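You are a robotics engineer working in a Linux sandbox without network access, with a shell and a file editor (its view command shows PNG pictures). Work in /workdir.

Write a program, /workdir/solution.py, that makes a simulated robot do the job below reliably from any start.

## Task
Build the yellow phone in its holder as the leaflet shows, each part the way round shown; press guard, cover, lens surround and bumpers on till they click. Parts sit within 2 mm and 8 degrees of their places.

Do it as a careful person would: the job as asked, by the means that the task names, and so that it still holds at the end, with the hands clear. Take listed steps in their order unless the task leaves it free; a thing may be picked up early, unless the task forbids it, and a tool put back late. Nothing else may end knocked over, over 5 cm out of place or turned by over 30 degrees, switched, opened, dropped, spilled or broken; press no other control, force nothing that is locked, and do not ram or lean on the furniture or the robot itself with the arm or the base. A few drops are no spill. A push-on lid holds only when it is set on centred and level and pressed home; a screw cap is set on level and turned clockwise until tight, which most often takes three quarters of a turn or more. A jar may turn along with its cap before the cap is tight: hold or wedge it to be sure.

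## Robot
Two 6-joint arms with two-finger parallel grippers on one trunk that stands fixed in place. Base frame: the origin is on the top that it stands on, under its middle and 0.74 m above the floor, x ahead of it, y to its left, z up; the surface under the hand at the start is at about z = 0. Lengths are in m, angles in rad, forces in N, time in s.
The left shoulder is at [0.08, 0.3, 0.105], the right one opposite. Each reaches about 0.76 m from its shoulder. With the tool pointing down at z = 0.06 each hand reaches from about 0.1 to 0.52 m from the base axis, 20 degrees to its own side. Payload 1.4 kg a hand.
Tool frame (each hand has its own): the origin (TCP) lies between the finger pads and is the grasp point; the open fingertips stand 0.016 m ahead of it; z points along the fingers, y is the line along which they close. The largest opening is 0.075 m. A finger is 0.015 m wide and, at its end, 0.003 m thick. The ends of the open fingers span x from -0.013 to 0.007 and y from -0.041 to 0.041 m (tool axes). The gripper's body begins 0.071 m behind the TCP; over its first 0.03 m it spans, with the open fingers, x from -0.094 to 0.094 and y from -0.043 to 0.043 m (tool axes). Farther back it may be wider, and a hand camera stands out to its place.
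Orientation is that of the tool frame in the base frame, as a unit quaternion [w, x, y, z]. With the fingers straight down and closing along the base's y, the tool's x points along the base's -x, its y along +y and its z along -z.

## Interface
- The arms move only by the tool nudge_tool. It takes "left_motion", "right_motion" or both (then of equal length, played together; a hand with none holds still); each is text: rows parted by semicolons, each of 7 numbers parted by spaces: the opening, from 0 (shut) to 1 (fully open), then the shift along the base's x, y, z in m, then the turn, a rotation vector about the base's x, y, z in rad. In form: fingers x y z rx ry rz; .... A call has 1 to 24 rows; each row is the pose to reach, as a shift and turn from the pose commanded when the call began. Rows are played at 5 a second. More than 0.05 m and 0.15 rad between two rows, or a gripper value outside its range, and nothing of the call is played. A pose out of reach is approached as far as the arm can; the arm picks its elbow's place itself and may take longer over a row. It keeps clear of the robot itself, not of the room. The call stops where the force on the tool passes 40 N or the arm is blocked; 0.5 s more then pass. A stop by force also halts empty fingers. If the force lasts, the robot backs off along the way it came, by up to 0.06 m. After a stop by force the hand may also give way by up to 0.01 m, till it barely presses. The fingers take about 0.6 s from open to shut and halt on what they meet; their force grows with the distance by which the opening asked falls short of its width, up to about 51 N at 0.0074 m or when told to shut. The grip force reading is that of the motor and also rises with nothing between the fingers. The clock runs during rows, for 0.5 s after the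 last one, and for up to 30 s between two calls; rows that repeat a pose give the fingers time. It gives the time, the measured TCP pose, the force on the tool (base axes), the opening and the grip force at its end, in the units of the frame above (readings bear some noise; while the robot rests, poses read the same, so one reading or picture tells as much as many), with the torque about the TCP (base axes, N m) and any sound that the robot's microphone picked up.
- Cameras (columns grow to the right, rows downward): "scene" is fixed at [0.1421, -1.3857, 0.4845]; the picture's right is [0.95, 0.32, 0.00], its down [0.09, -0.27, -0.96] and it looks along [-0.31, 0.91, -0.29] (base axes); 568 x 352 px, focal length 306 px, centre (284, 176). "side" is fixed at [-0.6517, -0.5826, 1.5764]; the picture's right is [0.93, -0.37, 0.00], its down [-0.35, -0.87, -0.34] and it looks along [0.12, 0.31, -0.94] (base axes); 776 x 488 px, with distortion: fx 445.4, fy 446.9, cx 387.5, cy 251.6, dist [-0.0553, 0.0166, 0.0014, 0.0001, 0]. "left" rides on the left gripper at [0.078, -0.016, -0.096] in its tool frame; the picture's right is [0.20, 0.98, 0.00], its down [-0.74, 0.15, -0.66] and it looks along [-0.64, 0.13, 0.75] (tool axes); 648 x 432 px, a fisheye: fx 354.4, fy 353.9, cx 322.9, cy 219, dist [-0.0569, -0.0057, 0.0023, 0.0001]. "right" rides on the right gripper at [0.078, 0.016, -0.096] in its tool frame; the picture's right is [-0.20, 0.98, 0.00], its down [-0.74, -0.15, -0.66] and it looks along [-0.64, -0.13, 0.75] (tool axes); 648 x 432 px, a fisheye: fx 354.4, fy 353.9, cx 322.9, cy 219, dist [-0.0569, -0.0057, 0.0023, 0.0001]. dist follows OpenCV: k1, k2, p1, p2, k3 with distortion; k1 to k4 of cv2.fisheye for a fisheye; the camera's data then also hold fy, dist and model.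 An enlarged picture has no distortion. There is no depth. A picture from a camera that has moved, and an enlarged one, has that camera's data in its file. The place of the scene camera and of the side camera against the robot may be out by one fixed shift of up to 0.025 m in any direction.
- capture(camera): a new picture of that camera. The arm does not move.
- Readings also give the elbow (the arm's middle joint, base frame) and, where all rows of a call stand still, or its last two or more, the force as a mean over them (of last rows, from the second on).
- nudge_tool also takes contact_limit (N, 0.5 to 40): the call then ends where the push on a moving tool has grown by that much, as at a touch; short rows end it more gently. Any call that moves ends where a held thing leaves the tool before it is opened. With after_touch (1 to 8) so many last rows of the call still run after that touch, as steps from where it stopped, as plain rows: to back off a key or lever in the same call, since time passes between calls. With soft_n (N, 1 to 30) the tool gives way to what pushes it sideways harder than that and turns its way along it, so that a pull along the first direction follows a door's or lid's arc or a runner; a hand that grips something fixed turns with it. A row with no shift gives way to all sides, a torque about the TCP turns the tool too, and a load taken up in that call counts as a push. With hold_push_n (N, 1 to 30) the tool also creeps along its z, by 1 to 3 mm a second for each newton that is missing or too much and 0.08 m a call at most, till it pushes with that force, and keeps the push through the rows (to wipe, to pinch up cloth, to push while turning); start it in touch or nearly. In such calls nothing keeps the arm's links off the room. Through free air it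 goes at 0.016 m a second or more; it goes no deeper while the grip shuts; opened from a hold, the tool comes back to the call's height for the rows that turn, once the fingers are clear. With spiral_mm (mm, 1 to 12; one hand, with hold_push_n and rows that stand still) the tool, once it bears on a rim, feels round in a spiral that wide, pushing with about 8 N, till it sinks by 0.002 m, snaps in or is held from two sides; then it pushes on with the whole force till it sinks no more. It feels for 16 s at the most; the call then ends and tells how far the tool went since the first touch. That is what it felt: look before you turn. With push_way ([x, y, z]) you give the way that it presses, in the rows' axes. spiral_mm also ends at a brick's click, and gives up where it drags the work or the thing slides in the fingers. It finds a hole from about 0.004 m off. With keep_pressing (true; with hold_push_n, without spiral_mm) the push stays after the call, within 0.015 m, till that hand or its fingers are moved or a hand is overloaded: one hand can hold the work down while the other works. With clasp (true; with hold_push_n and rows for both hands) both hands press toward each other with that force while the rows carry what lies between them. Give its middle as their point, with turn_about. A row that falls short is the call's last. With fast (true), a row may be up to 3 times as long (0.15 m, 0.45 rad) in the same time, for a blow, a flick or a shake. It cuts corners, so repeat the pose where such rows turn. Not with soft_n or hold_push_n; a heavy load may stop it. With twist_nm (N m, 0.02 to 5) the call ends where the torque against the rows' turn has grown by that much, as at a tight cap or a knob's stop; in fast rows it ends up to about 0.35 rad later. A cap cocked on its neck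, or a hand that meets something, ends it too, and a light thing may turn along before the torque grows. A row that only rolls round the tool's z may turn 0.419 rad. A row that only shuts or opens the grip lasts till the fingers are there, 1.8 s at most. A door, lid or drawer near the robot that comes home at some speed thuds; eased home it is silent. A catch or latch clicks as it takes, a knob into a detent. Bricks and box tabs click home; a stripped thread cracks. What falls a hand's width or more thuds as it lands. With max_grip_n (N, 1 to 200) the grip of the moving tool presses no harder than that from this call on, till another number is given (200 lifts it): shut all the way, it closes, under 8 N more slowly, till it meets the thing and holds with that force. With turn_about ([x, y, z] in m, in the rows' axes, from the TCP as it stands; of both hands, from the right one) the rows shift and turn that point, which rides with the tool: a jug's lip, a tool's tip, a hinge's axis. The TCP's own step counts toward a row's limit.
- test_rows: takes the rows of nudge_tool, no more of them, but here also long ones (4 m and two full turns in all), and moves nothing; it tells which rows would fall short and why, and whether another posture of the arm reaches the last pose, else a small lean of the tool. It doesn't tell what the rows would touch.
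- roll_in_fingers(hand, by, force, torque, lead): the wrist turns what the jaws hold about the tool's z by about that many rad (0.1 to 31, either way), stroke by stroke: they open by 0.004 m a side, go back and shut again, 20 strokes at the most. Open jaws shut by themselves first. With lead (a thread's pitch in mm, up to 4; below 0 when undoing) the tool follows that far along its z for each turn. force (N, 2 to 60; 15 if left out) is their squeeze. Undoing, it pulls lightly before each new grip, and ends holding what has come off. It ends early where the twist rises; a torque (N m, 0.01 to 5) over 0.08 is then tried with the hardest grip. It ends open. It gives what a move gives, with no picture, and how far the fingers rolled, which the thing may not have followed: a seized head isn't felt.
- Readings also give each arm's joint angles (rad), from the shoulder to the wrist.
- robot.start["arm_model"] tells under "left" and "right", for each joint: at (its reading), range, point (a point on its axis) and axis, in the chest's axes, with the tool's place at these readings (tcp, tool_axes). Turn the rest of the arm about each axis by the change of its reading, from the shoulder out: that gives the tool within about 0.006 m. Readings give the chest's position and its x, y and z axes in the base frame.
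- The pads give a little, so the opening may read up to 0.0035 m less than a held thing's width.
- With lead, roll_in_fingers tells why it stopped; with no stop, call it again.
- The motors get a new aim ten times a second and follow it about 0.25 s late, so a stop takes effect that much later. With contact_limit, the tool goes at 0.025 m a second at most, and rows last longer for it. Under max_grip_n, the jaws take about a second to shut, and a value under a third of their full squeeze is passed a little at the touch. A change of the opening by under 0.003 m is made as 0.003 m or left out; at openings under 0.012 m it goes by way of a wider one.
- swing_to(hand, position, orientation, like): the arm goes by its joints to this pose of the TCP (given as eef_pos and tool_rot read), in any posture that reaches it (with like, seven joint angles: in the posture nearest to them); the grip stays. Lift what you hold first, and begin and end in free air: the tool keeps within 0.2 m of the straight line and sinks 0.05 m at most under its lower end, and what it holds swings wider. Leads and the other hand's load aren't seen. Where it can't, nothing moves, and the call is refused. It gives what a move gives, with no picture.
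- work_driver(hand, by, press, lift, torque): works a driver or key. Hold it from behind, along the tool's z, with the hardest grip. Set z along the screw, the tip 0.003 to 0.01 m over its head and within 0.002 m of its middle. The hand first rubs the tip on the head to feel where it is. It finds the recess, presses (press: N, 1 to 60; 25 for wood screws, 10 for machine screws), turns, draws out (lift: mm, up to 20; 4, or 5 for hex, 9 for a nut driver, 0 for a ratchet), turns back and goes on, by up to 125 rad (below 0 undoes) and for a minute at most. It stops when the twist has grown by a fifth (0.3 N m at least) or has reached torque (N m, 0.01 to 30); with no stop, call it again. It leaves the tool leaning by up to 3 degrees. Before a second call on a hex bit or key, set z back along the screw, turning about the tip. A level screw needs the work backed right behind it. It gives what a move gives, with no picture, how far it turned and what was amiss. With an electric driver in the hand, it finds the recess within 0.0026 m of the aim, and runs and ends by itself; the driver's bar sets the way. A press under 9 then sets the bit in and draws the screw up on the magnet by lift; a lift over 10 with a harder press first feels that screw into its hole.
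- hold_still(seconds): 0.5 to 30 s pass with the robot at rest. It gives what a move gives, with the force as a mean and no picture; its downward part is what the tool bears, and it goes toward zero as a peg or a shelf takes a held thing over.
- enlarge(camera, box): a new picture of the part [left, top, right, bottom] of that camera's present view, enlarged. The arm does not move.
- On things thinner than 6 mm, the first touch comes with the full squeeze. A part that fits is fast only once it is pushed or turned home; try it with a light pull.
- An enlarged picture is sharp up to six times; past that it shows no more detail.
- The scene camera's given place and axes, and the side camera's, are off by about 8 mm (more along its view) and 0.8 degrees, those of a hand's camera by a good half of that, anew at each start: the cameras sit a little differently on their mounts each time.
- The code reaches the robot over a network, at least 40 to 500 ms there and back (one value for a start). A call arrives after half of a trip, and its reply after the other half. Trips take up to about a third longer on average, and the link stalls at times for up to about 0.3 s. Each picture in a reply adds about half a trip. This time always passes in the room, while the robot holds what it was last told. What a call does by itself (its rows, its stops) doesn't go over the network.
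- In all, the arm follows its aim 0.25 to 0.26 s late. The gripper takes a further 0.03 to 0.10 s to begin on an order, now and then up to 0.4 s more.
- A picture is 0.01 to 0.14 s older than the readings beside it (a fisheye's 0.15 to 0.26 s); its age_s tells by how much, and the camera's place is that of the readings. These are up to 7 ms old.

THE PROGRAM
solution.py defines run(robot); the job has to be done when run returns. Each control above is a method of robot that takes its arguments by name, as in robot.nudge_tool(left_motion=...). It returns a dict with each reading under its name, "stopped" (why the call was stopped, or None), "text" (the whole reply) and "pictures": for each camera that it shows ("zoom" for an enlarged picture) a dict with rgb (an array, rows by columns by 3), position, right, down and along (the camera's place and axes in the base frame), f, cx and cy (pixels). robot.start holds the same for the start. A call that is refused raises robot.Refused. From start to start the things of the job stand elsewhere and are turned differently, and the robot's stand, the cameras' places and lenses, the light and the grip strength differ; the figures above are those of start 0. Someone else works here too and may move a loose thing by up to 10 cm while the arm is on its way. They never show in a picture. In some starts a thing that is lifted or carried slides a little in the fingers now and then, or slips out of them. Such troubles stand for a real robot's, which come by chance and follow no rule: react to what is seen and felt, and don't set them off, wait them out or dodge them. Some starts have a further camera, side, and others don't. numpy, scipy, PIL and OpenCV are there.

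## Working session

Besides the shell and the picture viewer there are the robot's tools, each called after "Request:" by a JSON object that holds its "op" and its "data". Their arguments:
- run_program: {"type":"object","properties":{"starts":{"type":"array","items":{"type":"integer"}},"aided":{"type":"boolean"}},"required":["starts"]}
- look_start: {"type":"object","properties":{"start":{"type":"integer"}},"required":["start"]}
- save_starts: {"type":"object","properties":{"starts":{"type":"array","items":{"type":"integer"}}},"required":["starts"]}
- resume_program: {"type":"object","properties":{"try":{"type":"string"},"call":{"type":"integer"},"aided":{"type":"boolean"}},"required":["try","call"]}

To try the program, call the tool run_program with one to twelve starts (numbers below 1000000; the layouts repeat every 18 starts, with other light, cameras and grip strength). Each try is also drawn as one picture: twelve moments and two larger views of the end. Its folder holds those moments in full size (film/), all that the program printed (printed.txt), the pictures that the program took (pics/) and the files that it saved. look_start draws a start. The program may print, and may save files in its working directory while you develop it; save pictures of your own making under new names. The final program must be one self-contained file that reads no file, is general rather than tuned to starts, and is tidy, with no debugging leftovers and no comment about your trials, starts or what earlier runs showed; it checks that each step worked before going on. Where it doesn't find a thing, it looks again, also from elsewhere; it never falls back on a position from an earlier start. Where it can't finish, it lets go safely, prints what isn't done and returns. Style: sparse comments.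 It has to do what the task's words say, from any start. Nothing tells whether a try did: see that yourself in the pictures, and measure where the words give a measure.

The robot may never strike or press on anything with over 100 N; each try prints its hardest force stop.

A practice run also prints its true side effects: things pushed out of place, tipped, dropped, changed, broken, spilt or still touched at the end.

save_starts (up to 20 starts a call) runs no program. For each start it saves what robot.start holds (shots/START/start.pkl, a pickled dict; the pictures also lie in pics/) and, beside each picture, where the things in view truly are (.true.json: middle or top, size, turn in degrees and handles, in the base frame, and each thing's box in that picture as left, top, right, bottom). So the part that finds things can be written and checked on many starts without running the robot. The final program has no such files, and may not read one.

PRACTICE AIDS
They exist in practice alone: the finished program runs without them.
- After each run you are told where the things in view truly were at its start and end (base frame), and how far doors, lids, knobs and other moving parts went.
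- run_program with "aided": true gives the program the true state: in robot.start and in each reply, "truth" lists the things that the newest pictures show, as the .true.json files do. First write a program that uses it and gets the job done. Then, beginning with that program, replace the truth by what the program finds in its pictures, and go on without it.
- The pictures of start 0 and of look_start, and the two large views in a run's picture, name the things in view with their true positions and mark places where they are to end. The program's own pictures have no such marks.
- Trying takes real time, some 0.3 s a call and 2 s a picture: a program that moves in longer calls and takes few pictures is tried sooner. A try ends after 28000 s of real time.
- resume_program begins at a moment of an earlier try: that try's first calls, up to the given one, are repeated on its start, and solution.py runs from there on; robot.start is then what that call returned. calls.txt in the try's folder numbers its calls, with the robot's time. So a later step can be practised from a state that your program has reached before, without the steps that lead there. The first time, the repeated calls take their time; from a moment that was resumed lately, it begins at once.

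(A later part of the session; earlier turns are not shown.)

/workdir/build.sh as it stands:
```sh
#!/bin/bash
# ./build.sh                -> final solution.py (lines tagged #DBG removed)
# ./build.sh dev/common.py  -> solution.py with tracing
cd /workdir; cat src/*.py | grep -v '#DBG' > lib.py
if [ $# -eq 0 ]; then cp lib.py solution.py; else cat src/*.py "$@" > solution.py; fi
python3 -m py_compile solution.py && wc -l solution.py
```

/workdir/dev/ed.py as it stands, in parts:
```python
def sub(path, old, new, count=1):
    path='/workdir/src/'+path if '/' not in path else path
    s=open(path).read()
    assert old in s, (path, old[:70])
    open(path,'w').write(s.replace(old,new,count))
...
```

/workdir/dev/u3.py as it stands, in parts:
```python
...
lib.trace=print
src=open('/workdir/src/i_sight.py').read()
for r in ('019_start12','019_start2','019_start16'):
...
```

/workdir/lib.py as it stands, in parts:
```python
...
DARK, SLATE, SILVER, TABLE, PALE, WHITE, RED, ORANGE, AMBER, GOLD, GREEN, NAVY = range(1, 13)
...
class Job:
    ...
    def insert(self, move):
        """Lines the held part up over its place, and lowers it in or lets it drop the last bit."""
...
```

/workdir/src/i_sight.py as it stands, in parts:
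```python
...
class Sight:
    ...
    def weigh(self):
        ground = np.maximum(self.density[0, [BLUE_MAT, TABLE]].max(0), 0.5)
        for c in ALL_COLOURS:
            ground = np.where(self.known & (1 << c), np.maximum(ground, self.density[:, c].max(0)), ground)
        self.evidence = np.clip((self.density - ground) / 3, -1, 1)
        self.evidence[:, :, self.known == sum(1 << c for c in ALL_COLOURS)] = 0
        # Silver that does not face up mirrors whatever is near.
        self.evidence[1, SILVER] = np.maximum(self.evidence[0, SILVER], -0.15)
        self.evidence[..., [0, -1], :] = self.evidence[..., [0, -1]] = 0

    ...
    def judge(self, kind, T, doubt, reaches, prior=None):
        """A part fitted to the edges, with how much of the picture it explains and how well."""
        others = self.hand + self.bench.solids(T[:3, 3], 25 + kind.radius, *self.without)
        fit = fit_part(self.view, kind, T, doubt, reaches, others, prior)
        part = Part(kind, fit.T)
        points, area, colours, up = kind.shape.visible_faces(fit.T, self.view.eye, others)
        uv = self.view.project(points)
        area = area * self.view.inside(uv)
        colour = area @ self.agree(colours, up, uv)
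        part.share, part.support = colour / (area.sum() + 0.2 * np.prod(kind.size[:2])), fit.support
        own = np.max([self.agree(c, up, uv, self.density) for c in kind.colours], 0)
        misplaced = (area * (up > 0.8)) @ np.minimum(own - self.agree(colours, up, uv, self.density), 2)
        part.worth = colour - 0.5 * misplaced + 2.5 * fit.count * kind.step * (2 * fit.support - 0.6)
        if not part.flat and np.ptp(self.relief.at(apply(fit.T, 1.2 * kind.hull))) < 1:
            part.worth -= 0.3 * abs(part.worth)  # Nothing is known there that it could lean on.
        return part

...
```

```bash
cd /workdir && cat src/k_work*; cat dev/common.py dev/h.py
```

```text
class Job:
    """Both arms and what they know of the bench."""

    TILES = [np.array([x, y, MAT_TOP]) for y in (0, 140, 280, -140, -280) for x in (155, 25, -105, -235)]

    def __init__(self, robot):
        self.bench = Bench()
        self.arms = [Arm(robot, side, self.bench.fixed) for side in ('left', 'right')]
        self.refuted = []

    def go(self, arm, T, grip=None):
        """Rises, crosses over and comes down to T, with the other arm out of the way."""
        for other in self.arms:
            if other is not arm:
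                park(other)
        step = gap(T, arm.tool)
        if norm(step[:2]) > 6 or norm(step[3:]) > 0.1:
            if arm.tool[2, 3] < CRUISE - 3:
                arm.rise(CRUISE - arm.tool[2, 3])
            arm.travel(shifted(T, max(CRUISE - T[2, 3], 0) * Z), grip, rest=0)
        if not arm.line(T, grip, pace=10, rest=1):
            arm.bar(T)

    def nearest(self, point):
        return sorted(self.arms, key=lambda arm: norm(point - apply(arm.base, arm.chain.points[0])) + 60 * arm.parked)

    def face(self, point, height, rolls):
        """Brings a hand to look at a point; gives its arm, or None."""
        for arm in self.nearest(point):
            for roll in rolls:
                T = facing(arm, point, height, roll)
                if T is not None:
                    try:
                        self.go(arm, T, OPEN)
                        return arm
                    except Trouble:
                        continue
        return None

    def look(self, arm, point, radius, rough, *without):
        """An enlarged view round a point. What it shows of the phone or the mat corrects the hand's pose."""
        view = arm.look(point, radius)
        others = self.bench.solids(point, 2 * radius, *without)
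        if arm.load:
            others += placed(arm.load.part.kind.shape.solids, arm.tool @ arm.load.hold)
        covered = any(part.seated and part.kind is COVER for part in self.bench.parts)
        doubt, reaches = ([3, 3, 2.5] + [0.5 * DEG] * 3, (7, 4, 2, 1, 0.5)) if rough else (
            [1, 1, 1] + [0.2 * DEG] * 3, (2, 1, 0.5))
        trust = (1, 0, 0) if OUTER.covers(point[None])[0] and radius < 100 else (1, 0.3, 0.6)
        fit = arm.fit_rig(view, doubt, reaches, trust, covered, others)
        trace('  rig %.2f' % fit.support, fit.count, gap(fit.T, arm.tool)[:3], gap(fit.T, arm.tool)[3:] / DEG, 'sd', np.sqrt(np.diag(fit.covariance))[:3])  #DBG
        arm.height_known = fit.count > 30 and fit.support > 0.4 and fit.covariance[2, 2] < 0.25
        if fit.count > 30 and fit.support > 0.4:
            if rough and fit.count > 80 and len(arm.sightings) < 30:
                arm.note_sighting(fit)
            arm.local = gap(fit.T, arm.true_pose(arm.q, arm.errors))
        view.T = arm.camera
        return view

    def adopt(self, found):
        """Takes the best finds for the parts that are not yet known."""
        for part in by_worth(found):
            if self.bench.lacks(part.kind) and not any(overlap(part, other) for other in self.bench.parts) and not any(
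                    other.kind is part.kind and overlap(part, other) for other in self.refuted):
                self.bench.add(part)
                trace('  adopt', describe(part))  #DBG

    def survey(self):
        """Finds the phone with both hands, then the leaflet and the parts."""
        for arm in self.arms:
            park(arm)
        views = []
        for arm, other, tiles in zip(self.arms, self.arms[::-1], (self.TILES[:12], self.TILES[12:])):
            park(other)
            settle_in(arm)
            for point in tiles + self.TILES[:4] * (arm is self.arms[1]):
                poses = [T for roll in (0, 1.3, -1.3) if (T := facing(arm, point, 150, roll)) is not None]
                if poses and not any(norm(point - seen) < 1 for _, seen, _ in views):
                    try:
                        self.go(arm, poses[0])
                    except Trouble:
                        continue
                    views.append((arm, point, self.look(arm, point, 110, True)))
                    log('tile', arm, views[-1][2], P=point)  #DBG
        foot = find_leaflet([view for _, _, view in views])
        trace('leaflet', foot is not None and foot[:2, 3])  #DBG
        if foot is not None:
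            self.bench.add_leaflet(foot)
        self.adopt([part for arm, point, view in views
                    for part in sift(Sight(view, arm, self.bench), KINDS, point, (340, 340))])

    def search(self, kind, near):
        """Looks for a part, first near a point and then ever farther from it."""
        found = []
        tiles = sorted(self.TILES + [point + (65, 70, 0) for point in self.TILES], key=lambda point: norm(point - near))
        for point in [np.r_[near[:2], MAT_TOP]] + tiles:
            rolls = np.roll((0, 1.3, -1.3), len(self.refuted))
            if arm := self.face(point, 150, rolls):
                sight = Sight(self.look(arm, point, 110, True), arm, self.bench)
                found += [part for part in sift(sight, [kind], point, (340, 340))
                          if not any(other.kind is kind and overlap(part, other) for other in self.refuted)]
                log('search', arm, sight.view, P=point, parts=found[-3:])  #DBG
                if any(part.sure for part in found):
                    break
        self.adopt(by_worth(found)[:1] if any(part.sure for part in found) else found)
        if not found:
            self.refuted.clear()

    def inspect(self, part):
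        """Has a close look at a part, from more sides if in doubt. Gives it as it truly lies, or None."""
        kind, point = part.kind, part.middle
        self.bench.parts.remove(part)
        rivals = [other for other in KINDS if 0.6 < other.radius / kind.radius < 1.6 and (
            self.bench.lacks(other) or any(known.kind is other and not known.sure for known in self.bench.parts))]
        sights, guesses, best = [], [], None
        for rolls in ((0, 0.7, -0.7), (1.3, 1.8, 0.7), (-1.3, -1.8, -0.7)):
            if arm := self.face(point, 55, rolls):
                sights.append(Sight(self.look(arm, point, max(60, kind.radius + 20), True), arm, self.bench))
                guesses += sights[-1].examine(rivals, part)[:6]
                best = next(iter(by_worth(agreed(sights, guesses) if sights[1:] else guesses)), None)
                trace('  inspect', describe(best))  #DBG
                log('inspect', arm, sights[-1].view, parts=[best])  #DBG
                if not best or best.worth < 0 or plain(best, sights):
                    break
        if best and best.kind is BUMPER:
            sight = max(sights, key=lambda sight: abs(sight.facing(best)))
            if sight.closed_end_shows(best) != (sight.facing(best) > 0):
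                best.T = sights[-1].laid(BUMPER, BUMPER.twins(best.T)[0]).T
        if best and best.support > 0.4 and best.share > min(0, 0.7 - best.support):
            if not self.bench.lacks(best.kind):
                self.bench.parts.remove(min((known for known in self.bench.parts if known.kind is best.kind and not known.seated),
                                            key=lambda known: known.worth))
            self.bench.add(best)
            if best.kind is kind:
                return best
        self.refuted.append(part)
        return None

    def feel_ground(self, arm, T):
        """Learns the hand's height by touching what lies under the open fingers at T."""
        relief, tips = self.bench.relief(), hand_points(arm.opening - 0.6, arm.opening, 0)
        for depth in range(5, 14, 4):
            arm.line(shifted(T, (relief.lift(T, tips) - depth) * Z), pace=2, rest=1)
            if arm.read[2, 3] - arm.aim[2, 3] > 3:
                trace('  ground', relief.lift(arm.tool, tips))  #DBG
                arm.local[2] += np.clip(relief.lift(arm.tool, tips), -4, 4)
                return

    def track(self, arm, move, rough):
        """Finds the part anew from the hand that is about to take it."""
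        part = move.part
        sight = Sight(self.look(arm, part.middle, max(60, part.kind.radius + 15), rough, part), arm, self.bench, [part])
        shift, spin = (3, 4) if rough else (1.5, 2)
        doubt = doubt_in(pose(), (shift, shift, 0.05), (0.1, 0.1, spin)) if part.flat else doubt_in(
            pose(), (shift, shift, 0.5), [spin] * 3)
        seen = sight.follow(part, 2 * shift, doubt)
        trace('  track', describe(seen), gap(seen.T, part.T)[:3], gap(seen.T, part.T)[3:] / DEG)  #DBG
        log('track', arm, sight.view, parts=[seen])  #DBG
        if seen.support < 0.35 or seen.share < -0.55 or seen.T[:3, 2] @ part.T[:3, 2] < 0.7:
            raise Trouble(f'the {part.kind.name} is not as it was')
        part.T = seen.T
        return part.T @ inv(move.hold)

    def pick(self, move):
        arm, part = move.arm, move.part
        tool = part.T @ inv(move.hold)
        up = unit(Z - tool[:3, 1] * tool[2, 1])
        self.go(arm, shifted(tool, 18 * up), move.opening)
        tool = self.track(arm, move, True)
        arm.settle(shifted(tool, (part.kind.size[2] + 5) * up), 1)
        tool = self.track(arm, move, False)
        if not arm.line(tool, pace=3):
            arm.bar(tool)
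        if part.flat and not arm.height_known and part.bottom < 1:
            self.feel_ground(arm, tool)
        for _ in range(4):
            arm.settle(tool)
            tool = self.track(arm, move, False)
            miss = gap(tool, arm.tool)[:3] @ tool[:3, :3]
            trace('  miss', miss)  #DBG
            if (abs(miss) < (1, 0.9, 0.45 if part.kind.chunky else 0.35)).all():
                break
        arm.fingers(0, max_grip_n=5 if part.kind is BUMPER else 200)
        arm.fingers(0)
        trace('  held', arm.opening, move.width)  #DBG
        if not move.least < arm.opening < move.width + 1.5:
            arm.barred.append(tool)
            raise Trouble(f'the fingers did not get hold of the {part.kind.name}')
        # The pads have centred the part and squared it to themselves.
        hold = inv(arm.tool) @ part.T
        way = hold[:3, :3] @ move.hold[1, :3]
        hold = shifted(hold, spin=np.cross(way, Y) * (Z + X if part.kind.symmetry else X))
        move.hold = shifted(hold, -apply(hold, part.kind.body.z[1] / 2 * Z)[1] * Y)
        arm.load = move
        self.bench.parts.remove(part)
        arm.rise(8, pace=4)

    def in_hand(self, arm, move, view, prior, rough):
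        """The hold as the view shows it."""
        part, tool = Part(move.part.kind, arm.tool @ move.hold), arm.tool
        sight = Sight(view, arm, self.bench)
        if rough:
            seen = sight.follow(part, 4, doubt_in(tool, (1.5, 0.3, 1.5), (0.5, 6, 0.7)), tool[:3, 1])
            slide = gap(seen.T, part.T)
            if norm(slide[:3]) > 1.2 or norm(slide[3:]) > 3 * DEG:
                prior = inv(tool) @ seen.T
            trace('  slide', describe(seen), slide[:3], slide[3:] / DEG)  #DBG
            part = seen
        seen = sight.judge(part.kind, part.T, doubt_in(tool, (0.4, 0.25, 0.25), (0.3, 0.6, 0.6)), (1, 0.6, 0.4), tool @ prior)
        move.hold = inv(tool) @ seen.T
        trace('  in hand', describe(seen), gap(move.hold, prior)[:3], gap(move.hold, prior)[3:] / DEG)  #DBG
        log('in hand', arm, view, parts=[seen])  #DBG
        return prior

    def let_go(self, arm):
        """Opens just enough. Fingers that jam on something would lift it, so they try again higher up."""
        move, opening = arm.load, min(arm.load.width + 2.6, OPEN)
        for _ in range(4):
            move.part.T, arm.load = arm.tool @ move.hold, None
            arm.fingers(opening, max_grip_n=200)
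            arm.fingers(opening)
            if arm.opening > opening - 0.8:
                break
            trace('  JAMMED', arm.opening, opening)  #DBG
            arm.fingers(0)
            arm.rise(2, pace=1)
        self.bench.parts.append(move.part)
        arm.rise(14, pace=3)

    def stage(self, move):
        """Sets the held part down on the mat."""
        arm, relief = move.arm, self.bench.relief()
        self.go(arm, shifted(move.goal @ inv(move.hold), 10 * Z))
        view = self.look(arm, arm.tool[:3, 3], 65, True)
        self.in_hand(arm, move, view, move.hold, True)
        goal = move.goal if tilt_of(move.goal @ inv(move.hold)) > 139 * DEG else arm.tool @ move.hold
        tool = goal @ inv(move.hold)
        points = np.vstack([move.outline, hand_points(move.width, move.width + 3, 0)])
        tool = shifted(tool, relief.lift(tool, points) * Z)
        arm.settle(shifted(tool, 2 * Z), 1)
        arm.line(shifted(tool, -1.2 * Z), pace=1, rest=1)
        self.let_go(arm)

    def line_up(self, move, prior, height, rough=False):
        """Looks at the held part and gives its miss from the pose at that height over its goal."""
        arm, goal = move.arm, move.goal
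        view = self.look(arm, goal[:3, 3] + 5 * Z, view_radius(move.part.kind, goal), rough)
        prior[:] = self.in_hand(arm, move, view, prior, rough)
        miss = gap(shifted(goal, height * Z), arm.tool @ move.hold)
        trace('  miss', miss[:3], miss[3:] / DEG)  #DBG
        return norm(miss[:2]) + abs(miss[5]) * move.part.kind.radius / 2, -miss[2]

    def insert(self, move):
        """Lines the held part up over its place, and lowers it in or lets it drop the last bit."""
        arm, kind, relief, prior = move.arm, move.part.kind, self.bench.relief(), move.hold.copy()

        def at(height):
            return shifted(move.goal @ inv(move.hold), height * Z)

        high = max(kind.mouth, move.clear(relief)) + 2.5
        self.go(arm, at(high + 3))
        self.line_up(move, prior, high + 3, True)
        caught = True
        for k in range(7):
            low = max(kind.mouth, move.drop(relief)) + 0.8
            if caught and high > low + 3:
                for _ in range(3):
                    arm.settle(at(high), 0.5)
                    if self.line_up(move, prior, high)[0] < 0.6:
                        break
                arm.line(at(low), pace=2)
            arm.settle(at(low), 0.35, 0.45)
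            aside, above = self.line_up(move, prior, low)
            caught = above > 1.3
            trace('  down %.1f/%.1f/%.1f' % (high, low, above))  #DBG
            if aside < 0.36 + 0.07 * k and above < 0.7 + 0.1 * k:
                break
        drop = move.drop(relief)
        trace('  drop', drop, 'mouth', kind.mouth)  #DBG
        if drop < kind.mouth - 0.5:
            arm.circle(at(drop - 1.5), np.r_[0, 1, 2, 2.5, np.linspace(3, 0, 12)], 0.15)
            if drop > 0.5:
                arm.circle(at(drop + 0.3), np.linspace(2, 0, 8))
        self.let_go(arm)

    def push(self, arm, top, most):
        """Presses ever harder, keeping the hand from tipping, till it clicks."""
        lean = np.zeros(3)
        for depth in range(13, 100, 7):
            if arm.clicked or arm.force[2] > most or not arm.line(shifted(top, -depth * Z, lean), pace=3, rest=1):
                break
            lean += gap(top, arm.tool)[3:]
        arm.line(shifted(top, -4 * Z), pace=8, rest=1)

    def seat(self, arm, part):
        """Presses a part home, rubbing it about if it sits too high, and checks that it is in."""
        kind, goal = part.kind, nearest_place(part)
        point, radius = goal[:3, 3] + 3 * Z, view_radius(part.kind, goal)
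        part.T = goal
        top, opening = pressing_pose(arm, part, self.bench.relief(), self.bench.relief(part))
        for rub in (0, 4, 6):
            sight = Sight(self.look(arm, point, radius, False, part), arm, self.bench, [part])
            seen = sight.follow(Part(kind, shifted(goal, kind.clicks * Z)), 3, doubt_in(goal, (1.5, 1.5, 0.7), (4, 4, 4)))
            off = gap(seen.T, goal)
            trace('  left', describe(seen), off[:3], off[3:] / DEG)  #DBG
            log('left', arm, sight.view, parts=[seen])  #DBG
            if seen.support < 0.3 or not lies_at(seen, goal):
                break
            start = shifted(top, off[:3] * (1, 1, 0) * (rub > 0))
            self.go(arm, shifted(start, 9 * Z), opening)
            self.look(arm, point, radius, True)
            arm.settle(shifted(start, (3 + kind.clicks + 2 * (rub > 0)) * Z), 0.7)
            if rub:
                arm.line(shifted(start, -3 * Z), pace=2)
                arm.circle(shifted(top, -3 * Z), np.r_[0, 1, 2, 3, [rub] * 6, np.linspace(rub, 0, 12)], 0)
            arm.line(shifted(top, -5 * Z), pace=2, rest=1)
            if kind.clicks:
                self.push(arm, top, kind.push)
                part.seated = arm.clicked
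                trace('  pressed', rub, '0', arm.clicked)  #DBG
            else:
                view = self.look(arm, point, radius, False)
                part.seated = abs(arm.tool[2, 3] - top[2, 3]) < 1.1
                trace('  pressed', rub, 'high %.2f' % (arm.tool[2, 3] - top[2, 3]), gap(arm.tool, top)[:2])  #DBG
                log('pressed', arm, view, parts=[part])  #DBG
            arm.rise(16, pace=5)
            if part.seated:
                return
            arm.fingers(OPEN)
        part.T = seen.T if seen.support > 0.3 else goal
        raise Trouble(f'the {kind.name} did not go home')

    def free_hands(self):
        """Sets down what a hand still holds, and lifts it clear."""
        for arm in self.arms:
            if arm.load:
                part = arm.load.part
                spot = min(free_spots([arm], part.kind, self.bench.relief()), key=lambda spot: norm(spot - arm.tool[:3, 3]))
                arm.load.goal = pose(spot + 5 * Z, (arm.tool @ arm.load.hold)[:3, :3])
                self.stage(arm.load)
            elif not arm.parked and arm.tool[2, 3] < CRUISE - 3:
                arm.fingers(max(arm.grip, min(arm.opening + 4, OPEN)) if arm.opening > 3 else arm.grip, max_grip_n=200)
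                arm.rise(CRUISE - arm.tool[2, 3], pace=6)

    def install(self, kind, place):
        near, coaxed = place[:3, 3], False
        for arm in self.arms:
            arm.clicked, arm.barred = False, []
        for _ in range(14):
            try:
                self.free_hands()
                loose = [part for part in self.bench.parts if part.kind is kind and not part.seated]
                if not loose:
                    self.search(kind, near)
                    continue
                part = min(loose, key=lambda part: norm(part.middle - place[:3, 3]))
                near = part.middle
                if not (part := self.inspect(part)):
                    continue
                move = Planner(self.arms, self.bench, part, place).plan(part)
                if lies_at(part, place) and not (move and coaxed):
                    coaxed = True
                    return self.seat(min(self.arms, key=lambda arm: arm.parked), part)
                if not move:
                    for arm in self.arms:
                        arm.barred.clear()
                    raise Trouble(f'no way to take the {kind.name}')
                trace('=====', kind.name, move.arm.side, 'final' if move.final else 'relay', 'cost %.1f' % move.cost, 'hold', move.hold[:3, 3], 'tilts', 180 - tilt_of(part.T @ inv(move.hold)) / DEG, 180 - tilt_of(move.goal @ inv(move.hold)) / DEG, move.width, move.opening, move.goal[:3, 3])  #DBG
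                self.pick(move)
                move.arm.clicked = coaxed = False
                if not move.final:
                    self.stage(move)
                    continue
                self.insert(move)
                coaxed = True
                return self.seat(move.arm, part)
            except Slipped as trouble:
                near = trouble.args[1]
                print(f'{kind.name}: {trouble.args[0]}')
                trace('!!!', trouble)  #DBG
            except Trouble as trouble:
                print(f'{kind.name}: {trouble}')
                trace('!!!', trouble)  #DBG
        raise Trouble(f'the {kind.name} is not in its place')


def nearest_place(part):
    """Of the poses that are right for a part, the one nearest to its own."""
    places = [T for place in part.kind.places for T in part.kind.alike(place)]
    return min(places, key=lambda T: norm(gap(T, part.T) * (1, 1, 1, 10, 10, 10)))


def lies_at(part, place):
    """Whether a part is so near its place that a finger can coax it in."""
    offs = gap(part.kind.alike(place), part.T)
    return norm(offs[0, :2]) < 5 and norm(offs[:, 3:]).min() < 25 * DEG


def view_radius(kind, goal):
    """Wide enough to show the part and the nearer end of the phone."""
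    return max(45, kind.radius + 15, 92 - abs(goal[1, 3]))


def run(robot):
    job = Job(robot)
    steps = [(kind, place) for kind in KINDS for place in kind.places]
    try:
        job.survey()
        while steps:
            job.install(*steps[0])
            steps.pop(0)
    except (Trouble, robot.Refused) as trouble:
        print(f'Gave up: {trouble}. Not built in:', ', '.join(kind.name for kind, _ in steps))
    for step in (job.free_hands, *(partial(park, arm) for arm in job.arms)):
        try:
            step()
        except (Trouble, robot.Refused) as trouble:
            print(trouble)


import pickle, time, traceback
np.set_printoptions(precision=2, suppress=True, linewidth=220)
TRACE = open('trace.txt', 'w'); LOGF = open('log.pkl', 'wb'); COUNT = [0, 0]; T0 = time.time()
def trace(*a):
    print(*a, file=TRACE, flush=True)
def describe(p):
    if p is None: return 'none'
    return '%s %s t%.0f y%.0f w%.0f sh%.2f su%.2f' % (p.kind.name, p.middle.round(1), tilt_of(p.T) / DEG, np.arctan2(p.T[1, 0], p.T[0, 0]) / DEG, p.worth, p.share, p.support)
def log(tag, arm, view, parts=(), **kw):
    jpg = cv2.imencode('.png', view.rgb, [cv2.IMWRITE_PNG_COMPRESSION, 1])[1]
    bench = JOB[0].bench
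    pickle.dump(dict(tag=tag, side=arm.side, png=jpg, cam=(dict(f=view.f[0], fy=view.f[1], cx=view.centre[0] + .5, cy=view.centre[1] + .5, dist=view.dist), view.T),
                     tool=view.T @ inv(arm.mount(arm.errors)), opening=arm.opening, parts=[(p.kind.name, p.T) for p in parts if p], balance=np.median(arm.balance, 0),
                     bench=[(p.kind.name, p.T, p.seated) for p in bench.parts], stands=bench.stands, leaflet=bench.leaflet, **kw), LOGF); LOGF.flush()
    trace('  [pic %d %s]' % (COUNT[0], tag)); COUNT[0] += 1
_play = Arm.play
def _traced_play(self, path, grip=None, **options):
    whole = 'slip'
    try:
        whole = _play(self, path, grip, **options)
        return whole
    finally:
        off = gap(path[-1], self.read)
        extra = [l for l in self.reply['text'].split('\n') if l and not l.startswith(('left_', 'right_', 'chest', 'clock', 'left joints', 'right joints', 'stops so far'))]
        trace('.%.0f' % self.reply['clock'], self.side[0], len(path), options or '', self.tool[:3, 3].round(1), 'off', off[:3].round(1), (off[3:] / DEG).round(1), 'F', self.force, 'op %.1f' % self.opening,
              '' if whole is True else 'BROKEN', extra or '')
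Arm.play = _traced_play
JOB = []
_init = Job.__init__
def _job_init(self, robot):
    _init(self, robot); JOB.append(self)
Job.__init__ = _job_init
_run = run
def run(robot):
    try:
        _run(robot)
    except Exception:
        trace(traceback.format_exc()); raise
    finally:
        import resource; trace('END real %.0f s, cpu %.0f s, %d MB' % (time.time() - T0, time.process_time(), resource.getrusage(0).ru_maxrss / 1024))
import sys; sys.path[:0]=['/workdir','/workdir/dev']
from v import *
import time
np.set_printoptions(precision=2,suppress=True,linewidth=200)
class FakeArm:
    def __init__(s,e):
        s.opening=e['opening']; s.errors=None; s.balance=[e['balance']]*3; s._m=inv(e['tool'])@e['cam'][1]; s.tool=e['tool']
    def mount(s,_): return s._m
    hand_solids=Arm.hand_solids; hand_hulls=Arm.hand_hulls
def bench_of(e):
    b=Bench(); b.leaflet=e['leaflet']; b.stands=list(e['stands'])
    for st in b.stands: b.fixed.paint(st,STAND)
    for n,T,seated in e['bench']:
        p=Part(K[n],T); p.seated=seated; b.parts.append(p)
    return b
def part_of(e,i=0): return Part(K[e['parts'][i][0]],e['parts'][i][1])
def sight_of(e):
    b=bench_of(e); wo=[]
    if e['parts'] and e['tag']!='tile':
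        p=part_of(e); wo=[q for q in b.parts if q.kind is p.kind and norm(q.middle-p.middle)<8]
    return Sight(view_of(e),FakeArm(e),b,wo)
def describe(p):
    if p is None: return 'none'
    return '%s %s t%.0f y%.0f w%.0f sh%.2f su%.2f' % (p.kind.name[:7], p.middle.round(1), tilt_of(p.T) / DEG, np.arctan2(p.T[1, 0], p.T[0, 0]) / DEG, p.worth, p.share, p.support)
import types, json
def arms_of(s,bench):
    import off
    _,arms,F=off.layout(s%18)
    for a in arms: a.relief=bench.fixed
    return arms
def full_bench(e):
    b=bench_of(e)
    if b.leaflet is not None:
        a,c=b.leaflet[0],b.leaflet[1]; d=unit(c-a)
        b.add_leaflet(pose((a+c)/2,turn(Z*(np.arctan2(d[1],d[0])-np.pi/2))))
    return b
def mdesc(m):
    if not m: return 'none'
    return '%s %s c%.1f t%.0f/%.0f hold %s open %.1f goal %s'%(m.arm.side[0],'F' if m.final else 'r',m.cost,180-tilt_of(m.part.T@inv(m.hold))/DEG,180-tilt_of(m.goal@inv(m.hold))/DEG,m.hold[:3,3].round(1),m.opening,m.goal[:3,3].round())
```

```bash
cd /workdir && cat dev/v.py dev/u1.py dev/u6.py dev/p.py dev/ed.py dev/off.py dev/t7.py; ls runs | tail -20; df -h . | tail -1
```

```text
"""dev/v.py RUN cols size i[:half[:raw]] ... -> pics/a.jpg"""
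import sys, pickle, glob; sys.path[:0]=['/workdir','/workdir/dev']
import cv2, numpy as np
from lib import *
from draw import *
def load(run):
    d=run if '/' in run else glob.glob('/workdir/runs/'+run+'*')[0]
    f=open(d+'/log.pkl','rb'); out=[]
    while True:
        try: out.append(pickle.load(f))
        except Exception: break
    return out
K={k.name:k for k in KINDS}
def view_of(e):
    c=dict(e['cam'][0]); c['rgb']=cv2.imdecode(e['png'],1)
    return View(c,e['cam'][1])
if __name__=='__main__':
    L=load(sys.argv[1]); ims=[]; S=int(sys.argv[3])
    args=[]
    for a in sys.argv[4:]:
        p=a.split(':')
        if '-' in p[0]:
            lo,hi=p[0].split('-'); args+=[[str(i)]+p[1:] for i in range(int(lo),int(hi)+1)]
        else: args.append(p)
    for p in args:
        e=L[int(p[0])]; v=view_of(e)
        items=[(K[n],T,(0,255,0)) for n,T in e['parts']]
        half=float(p[1]) if len(p)>1 and p[1] else None
        centre=None
        if half:
            centre=apply(items[0][1],items[0][0].middle) if items else e.get('P',e['tool'][:3,3])
        elif e['tag'] in('tile','search'): items+=[(K[n],T,(255,0,255)) for n,T,_ in e['bench']]
        if len(p)>2: items=[]
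        ims.append(overlay(v,items,centre,half,S,'%s %s %s'%(p[0],e['tag'],e['side'][0])))
    sheet(ims,int(sys.argv[2]))
from h import *
for w in sys.argv[1:]:
    r,ii=w.split(':'); L=load(r)
    for i in ii.split(','):
        e=L[int(i)]; s=sight_of(e); p=part_of(e); t0=time.time()
        f=s.examine([p.kind],p)
        print(r,i,' | '.join(describe(q) for q in f[:4]),'%.1fs'%(time.time()-t0))
from h import *
A=[]
for d in sorted(glob.glob('/workdir/runs/018*')+glob.glob('/workdir/runs/021*')):
    L=load(d); n=0
    for i,e in enumerate(L):
        if e['tag']=='inspect' and e['parts'] and e['parts'][0][0].startswith(sys.argv[1]) and n<2:
            e['stands']=e['stands'][:10]; s=sight_of(e); p=part_of(e); f=s.examine([p.kind],p); n+=1
            up=[q for q in f if q.T[2,2]>.9][:1]; dn=[q for q in f if q.T[2,2]<-.9][:1]
            print(d[-11:],i,' | '.join(describe(q)[-26:] for q in up+dn))
            A.append(overlay(s.view,[],p.middle,11,170,'%s %d'%(d[-7:],i)))
sheet(A,7)
"""compact per-part report: dev/p.py RUNPREFIX"""
import sys,glob,re
for d in sorted(glob.glob('/workdir/runs/'+sys.argv[1]+'*')):
    print('##',d.split('/')[-1]); line=''; clock='0'; prev=''
    def nums(s): return [float(x) for x in re.findall(r'-?\d+\.?\d*(?:e-?\d+)?',s)]
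    for l in open(d+'/trace.txt'):
        l=l.rstrip()
        if l.startswith('.'):
            clock=l.split()[0][1:]
            if 'BROKEN' in l: line+=' BROKEN'+('(F)' if 'force' in l else '(R)' if 'reach' in l else '')
            if 'snap' in l: line+=' SNAP'
            if 'thud' in l: line+=' THUD'
        elif l.startswith('====='):
            if line: print(line)
            m=re.match(r'===== (.*) (left|right) (final|relay) cost (\S+) hold (\[.*?\]) tilts (\S+) (\S+) (\S+)',l)
            line='%s %s %s %s c%s t%.0f/%.0f w%.0f'%(clock,m[1].split()[0 if m[1][:2] in('lo','bl','la','se','po') else -1][:6],m[2][0],m[3][0],m[4],float(m[6]),float(m[7]),float(m[8]))
        elif l.startswith('  miss'):
            n=nums(l)
            line+=' g' if len(n)==3 else ' m%.1f'%(n[0]**2+n[1]**2)**.5
        elif l.startswith('  held'): n=nums(l); line+=' h%+.1f'%(n[0]-n[1])
        elif l.startswith('  slide'):
            n=nums(l)[-6:]; s,r=sum(x*x for x in n[:3])**.5,sum(x*x for x in n[3:])**.5
            if s>1.2 or r>3: line+=' SLIDE%.1f/%.0f'%(s,r)
        elif l.startswith('  down'): line+=' '+l.strip().split(' | ')[0].replace(' ','')
        elif l.startswith('  drop'): line+=' d%.1f'%nums(l)[0]
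        elif l.startswith('  left'):
            n=nums(l)[-6:]; line+=' L(%.1f %.1f %.1f t%.0f y%.0f)'%(*n[:3],(n[3]**2+n[4]**2)**.5,n[5])
        elif l.startswith('  pressed'): n=nums(l); line+=' P%d:%.1f'%(n[0],n[1])
        elif l.startswith('!!!'): line+=' !!'+l[4:60]
        elif 'JAMMED' in l: line+=' JAMMED'
        elif 'search]' in l: line+=' s' if not line.endswith('s') else 's'
        elif l.startswith(('END','Traceback')) or 'Error' in l: line+=' '+clock+' '+l
    print(line)
def sub(path, old, new, count=1):
    path='/workdir/src/'+path if '/' not in path else path
    s=open(path).read()
    assert old in s, (path, old[:70])
    open(path,'w').write(s.replace(old,new,count))
def between(path, a, b, new):
    path='/workdir/src/'+path if '/' not in path else path
    s=open(path).read(); i=s.index(a); j=s.index(b,i) if b else len(s)
    open(path,'w').write(s[:i]+new+s[j:])
import sys,pickle,glob,time; sys.path.insert(0,'/workdir')
from lib import *
np.set_printoptions(precision=2,suppress=True,linewidth=200)
ORDER=KINDS+[BUMPER]*3
NAMES={'logic':LOGIC,'blue camera':BLUE,'large':LARGE,'earpiece':EARPIECE,'selfie':SELFIE,'port':PORT,'loudsp':SPEAKER,'motor':MOTOR,'guard':GUARD,'battery':BATTERY,'back cover':COVER,'surround':SURROUND,'bumper':BUMPER}
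def truth(d):
    T=pickle.load(open(d+'/truth.pkl','rb')); F=np.array(T['yellow phone frame']['centre'])*(1000,1000,0); out=[]
    for t in T.values():
        for k,kind in NAMES.items():
            if k in t['name'] and 'centre' in t and t['centre'][2]>0:
                c=np.array(t['centre'])*1000-F; z=t['foot_top_z'][0]*1000
                out.append((kind,pose((c[0],c[1],z),turn(Z*(t['yaw']+90)*DEG)),t['tilt'],c))
    return out
import json,types
def layout(s):
    T={}
    for f in glob.glob(f'shots/{s}/pics/*.true.json'):
        for t in json.load(open(f))['things']:
            if 'centre' in t: T[t['name']+str(t['centre'])]=t
    for f in glob.glob(f'runs/013_start{s}/truth.pkl'):
        for t in pickle.load(open(f,'rb')).values():
            if 'centre' in t: T[t['name']+str(t['centre'])]=t
    for t in T.values():
        for k,o in (('logic',(80,135)),('guard',(80,205)),('back cover',(110,0)),('port',(-5,-170)),('frame',(0,0))):
            if k in t['name']: F=np.r_[np.array(t['centre'][:2])*1000-o,0]
    bench=Bench(); foot=pose((200,0,0))
    for t in T.values():
        c=np.array(t['centre'])*1000-F
        if 'leaflet' in t['name']: foot=pose((c[0]-96.5,c[1],0))
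        for k,kind in NAMES.items():
            if k in t['name']:
                z=t['foot_top_z'][0]*1000; P=Part(kind,pose((c[0],c[1],z),turn(Z*(t['yaw']+90)*DEG))); P.tilt=t['tilt']
                if t['tilt']>3:
                    R=turn(Z*(t['yaw']+90)*DEG)@turn(X*t['tilt']*DEG); P.T=pose(c-R[:,2]*kind.size[2]/2,R); P.T[2,3]+=max(z,0)-P.bottom
                bench.parts.append(P)
                if z>14: bench.add_stand(P)
    bench.add_leaflet(foot); bench.foot=foot
    robot=types.SimpleNamespace(start=pickle.load(open(f'shots/{s}/start.pkl','rb')))
    arms=[Arm(robot,x,bench.fixed) for x in ('left','right')]
    for a in arms: a.base=pose(-F)
    return bench,arms,F
from off import *
for s in map(int,sys.argv[1:]):
    bench,arms,F=layout(s); out=[]; t0=time.time()
    for kind in ORDER:
        ps=[p for p in bench.parts if p.kind is kind and not p.seated]
        if not ps: out.append(kind.name[:4]+':none'); continue
        p=ps[0]; place=kind.places[sum(q.seated and q.kind is kind for q in bench.parts)]; o=kind.name[:4]+(':' if p.tilt<3 else '(%d):'%p.tilt)
        for k in range(5):
            pl=Planner(arms,bench,p,place); m=pl.plan(p)
            if not m: o+='--'; break
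            o+='%s%.1f/d%.1f/t%d,%d'%(m.arm.side[0],m.cost,m.drop(pl.relief),(np.pi-tilt_of(p.T@inv(m.hold)))/DEG,(np.pi-tilt_of(m.goal@inv(m.hold)))/DEG)
            if m.final: break
            o+='>'; up=max(sum(sides_of(Part(kind,m.goal)),[]),key=lambda u:u@m.goal[2,:3])
            p.T=pose(m.goal[:3,3],Rotation.align_vectors([Z],[m.goal[:3,:3]@up])[0].as_matrix()@m.goal[:3,:3]); p.T[2,3]+=MAT_TOP-p.bottom
        out.append(o); p.T=place; p.seated=True
    print(s,F[:2],'%.0fs'%(time.time()-t0),' '.join(out),flush=True)
013_start15
013_start16
013_start6
014_start1
014_start4
015_start1
016_start1
017_start16
018_start1
018_start4
019_start12
019_start16
019_start2
020_start0
021_start12
021_start14
021_start15
021_start16
021_start3
021_start6
/dev/vda        252G  5.1G   77G   7% /
```

```bash
cd /workdir && head -60 truth_all.txt; ls shots; ls runs/021_start16
```

```text
=== start 0 ['scene', 'right', 'left', 'side'] [0.3963, 0.2969, 0.1117] [0.3983, -0.2969, 0.1194] [0.0, -0.0, 0.1053]
  black loudspeaker        [0.534, -0.156, 0.013] [0.021, 0.017, 0.007] -79.0 0 [0.009, 0.016]
  blue camera module       [0.427, 0.002, 0.013] [0.012, 0.012, 0.008] 84.0 0 [0.009, 0.017]
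  green logic board        [0.45, 0.125, 0.018] [0.025, 0.055, 0.003] -90.0 0 [0.016, 0.019]
  green port board         [0.365, -0.18, 0.018] [0.021, 0.016, 0.004] -90.0 0 [0.016, 0.02]
  large camera module      [0.479, 0.233, 0.013] [0.015, 0.015, 0.008] 152.0 0 [0.009, 0.017]
  orange corner bumper     [0.238, -0.299, 0.003] [0.01, 0.01, 0.006] -180.0 0 [0.0, 0.006]
  orange corner bumper     [0.245, -0.223, 0.012] [0.01, 0.01, 0.006] 120.0 0 [0.009, 0.015]
  orange corner bumper     [0.257, -0.075, 0.012] [0.01, 0.01, 0.006] 71.0 0 [0.009, 0.015]
  orange-banded battery    [0.432, -0.13, 0.013] [0.06, 0.055, 0.008] 103.0 0 [0.009, 0.017]
  red earpiece             [0.319, 0.161, 0.012] [0.015, 0.01, 0.006] 174.0 0 [0.009, 0.015]
  ribbed back cover        [0.48, -0.01, 0.019] [0.134, 0.059, 0.006] -90.0 0 [0.016, 0.022]
  selfie camera module     [0.53, 0.277, 0.003] [0.01, 0.01, 0.006] -36.0 0 [0.0, 0.006]
  silver lens surround     [0.465, -0.225, 0.018] [0.019, 0.034, 0.004] -90.0 0 [0.016, 0.02]
  vibration motor          [0.291, 0.067, 0.012] [0.016, 0.009, 0.006] -114.0 0 [0.009, 0.015]
  white board guard        [0.45, 0.195, 0.018] [0.028, 0.055, 0.004] -90.0 0 [0.016, 0.02]
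  yellow polishing cloth   [0.458, -0.439, 0.016]
=== start 1 ['scene', 'right', 'left', 'side'] [0.3956, 0.2969, 0.1073] [0.3982, -0.2974, 0.1188] [0.0001, -0.0, 0.1051]
  black loudspeaker        [0.28, -0.092, 0.013] [0.021, 0.017, 0.007] 127.0 0 [0.009, 0.016]
  blue camera module       [0.272, 0.146, 0.013] [0.012, 0.012, 0.008] -177.0 0 [0.009, 0.017]
  blue work board          [0.28, 0.04, 0.009] [0.5, 0.32, 0.018] -90.0 0 [0.0, 0.018]
  green logic board        [0.35, 0.175, 0.018] [0.025, 0.055, 0.003] -90.0 0 [0.016, 0.019]
  green port board         [0.265, -0.13, 0.018] [0.021, 0.016, 0.004] -90.0 0 [0.016, 0.02]
  large camera module      [0.4, 0.332, 0.004] [0.015, 0.015, 0.008] -129.0 0 [0.0, 0.008]
  orange-banded battery    [0.405, -0.108, 0.013] [0.06, 0.055, 0.008] 104.0 0 [0.009, 0.017]
  phone building leaflet   [0.555, 0.034, 0.133] [0.42, 0.193, 0.265] -90.0 0 [0.0, 0.265]
  purple screen cloth      [0.367, 0.508, 0.014]
  ribbed back cover        [0.38, 0.04, 0.019] [0.134, 0.059, 0.006] -90.0 0 [0.016, 0.022]
  selfie camera module     [0.282, 0.287, 0.012] [0.01, 0.01, 0.006] -56.0 0 [0.009, 0.015]
  silver lens surround     [0.365, -0.175, 0.018] [0.019, 0.034, 0.004] -90.0 0 [0.016, 0.02]
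  white board guard        [0.35, 0.245, 0.018] [0.028, 0.055, 0.004] -90.0 0 [0.016, 0.02]
  yellow phone frame       [0.27, 0.04, 0.016] [0.14, 0.066, 0.014] -90.0 0 [0.009, 0.024]
  yellow polishing cloth   [0.358, -0.389, 0.016]
=== start 2 ['scene', 'right', 'left', 'side'] [0.3944, 0.2969, 0.1131] [0.3979, -0.2973, 0.1193] [0.0, 0.0, 0.1048]
  black loudspeaker        [0.365, -0.125, 0.013] [0.021, 0.017, 0.007] -90.0 0 [0.009, 0.016]
  blue camera module       [0.442, 0.282, 0.004] [0.012, 0.012, 0.008] -109.0 0 [0.0, 0.008]
  green logic board        [0.45, 0.125, 0.018] [0.025, 0.055, 0.003] -90.0 0 [0.016, 0.019]
  green port board         [0.365, -0.18, 0.018] [0.021, 0.016, 0.004] -90.0 0 [0.016, 0.02]
  grey work board          [0.42, -0.275, -0.156] [0.56, 0.32, 0.018] -90.0 0 [-0.165, -0.147]
  large camera module      [0.538, 0.107, 0.013] [0.015, 0.015, 0.008] -72.0 0 [0.009, 0.017]
  orange corner bumper     [0.252, -0.298, 0.003] [0.01, 0.01, 0.006] 143.0 0 [0.0, 0.006]
  orange corner bumper     [0.288, -0.143, 0.012] [0.01, 0.01, 0.006] 71.0 0 [0.009, 0.015]
  orange corner bumper     [0.329, 0.14, 0.012] [0.01, 0.01, 0.006] 42.0 0 [0.009, 0.015]
  orange-banded battery    [0.445, -0.144, 0.013] [0.06, 0.055, 0.008] 111.0 0 [0.009, 0.017]
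  purple screen cloth      [0.467, 0.458, 0.014]
  ribbed back cover        [0.48, -0.01, 0.019] [0.134, 0.059, 0.006] -90.0 0 [0.016, 0.022]
  selfie camera module     [0.417, 0.133, 0.012] [0.01, 0.01, 0.006] -47.0 0 [0.009, 0.015]
  silver lens surround     [0.465, -0.225, 0.018] [0.019, 0.034, 0.004] -90.0 0 [0.016, 0.02]
  white board guard        [0.45, 0.195, 0.018] [0.028, 0.055, 0.004] -90.0 0 [0.016, 0.02]
  yellow polishing cloth   [0.458, -0.439, 0.016]
=== start 3 ['scene', 'right', 'left', 'side'] [0.3939, 0.2968, 0.1146] [0.3974, -0.2974, 0.1216] [-0.0001, -0.0002, 0.1051]
  black loudspeaker        [0.525, -0.153, 0.013] [0.021, 0.017, 0.007] -158.0 0 [0.009, 0.016]
  blue camera module       [0.464, 0.228, 0.004] [0.012, 0.012, 0.008] 72.0 0 [0.0, 0.008]
  green logic board        [0.45, 0.075, 0.018] [0.025, 0.055, 0.003] -90.0 0 [0.016, 0.019]
  green port board         [0.365, -0.23, 0.018] [0.021, 0.016, 0.004] -90.0 0 [0.016, 0.02]
  large camera module      [0.36, 0.065, 0.013] [0.015, 0.015, 0.008] -90.0 0 [0.009, 0.017]
  orange corner bumper     [0.268, -0.319, 0.003] [0.01, 0.01, 0.006] 122.0 0 [0.0, 0.006]
  orange corner bumper     [0.306, -0.36, 0.003] [0.01, 0.01, 0.006] 13.0 0 [0.0, 0.006]
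  orange corner bumper     [0.331, -0.227, 0.012] [0.01, 0.01, 0.006] 164.0 0 [0.009, 0.015]
  orange-banded battery    [0.465, -0.2, 0.013] [0.06, 0.055, 0.008] -90.0 0 [0.009, 0.017]
0
1
10
11
12
13
14
15
16
17
2
3
4
5
6
7
8
9
calls.txt
film
film.png
log.pkl
pics
printed.txt
solution.py
trace.txt
```

```bash
cd /workdir && cat > /tmp/e.py <<'EOF'
import sys; sys.path.insert(0,'/workdir/dev')
from ed import *
sub('i_sight.py',"colour - 0.5 * misplaced","colour - 0.8 * misplaced")
sub('i_sight.py',"""        # Silver that does not face up mirrors whatever is near.
        self.evidence[1, SILVER] = np.maximum(self.evidence[0, SILVER], -0.15)
""","""        # Metal that does not face up mirrors whatever is near.
        self.evidence[1, [SILVER, GOLD]] = np.maximum(self.evidence[0, [SILVER, GOLD]], -0.15)
""")
EOF
python3 /tmp/e.py && ./build.sh dev/common.py && python3 dev/u6.py selfie
```

```text
2026 solution.py
/018_start1 70  t0 y33 w306 sh0.63 su0.80 | 180 y33 w186 sh0.60 su0.89
/018_start1 71  t0 y34 w387 sh0.65 su0.90 | 180 y34 w223 sh0.60 su0.97
/018_start4 54 t0 y105 w246 sh0.75 su0.67 | 80 y106 w130 sh0.74 su0.66
021_start12 73  t0 y37 w369 sh0.64 su0.87 | 180 y37 w226 sh0.61 su0.95
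021_start14 67  t1 y93 w230 sh0.63 su0.69 | 179 y93 w181 sh0.52 su0.88
021_start14 68 ] t0 y4 w337 sh0.65 su0.82 | t180 y4 w172 sh0.60 su0.86
021_start15 71  t1 y64 w224 sh0.66 su0.67 | 180 y65 w200 sh0.62 su0.89
021_start15 72 t1 y-26 w229 sh0.66 su0.67 | 80 y-25 w183 sh0.62 su0.84
/021_start3 71  t0 y88 w263 sh0.62 su0.74 | 180 y-2 w160 sh0.66 su0.76
/021_start3 75 t180 y79 w39 sh0.37 su0.36
/021_start6 100  t0 y71 w272 sh0.76 su0.80 | 180 y70 w162 sh0.69 su0.87
```

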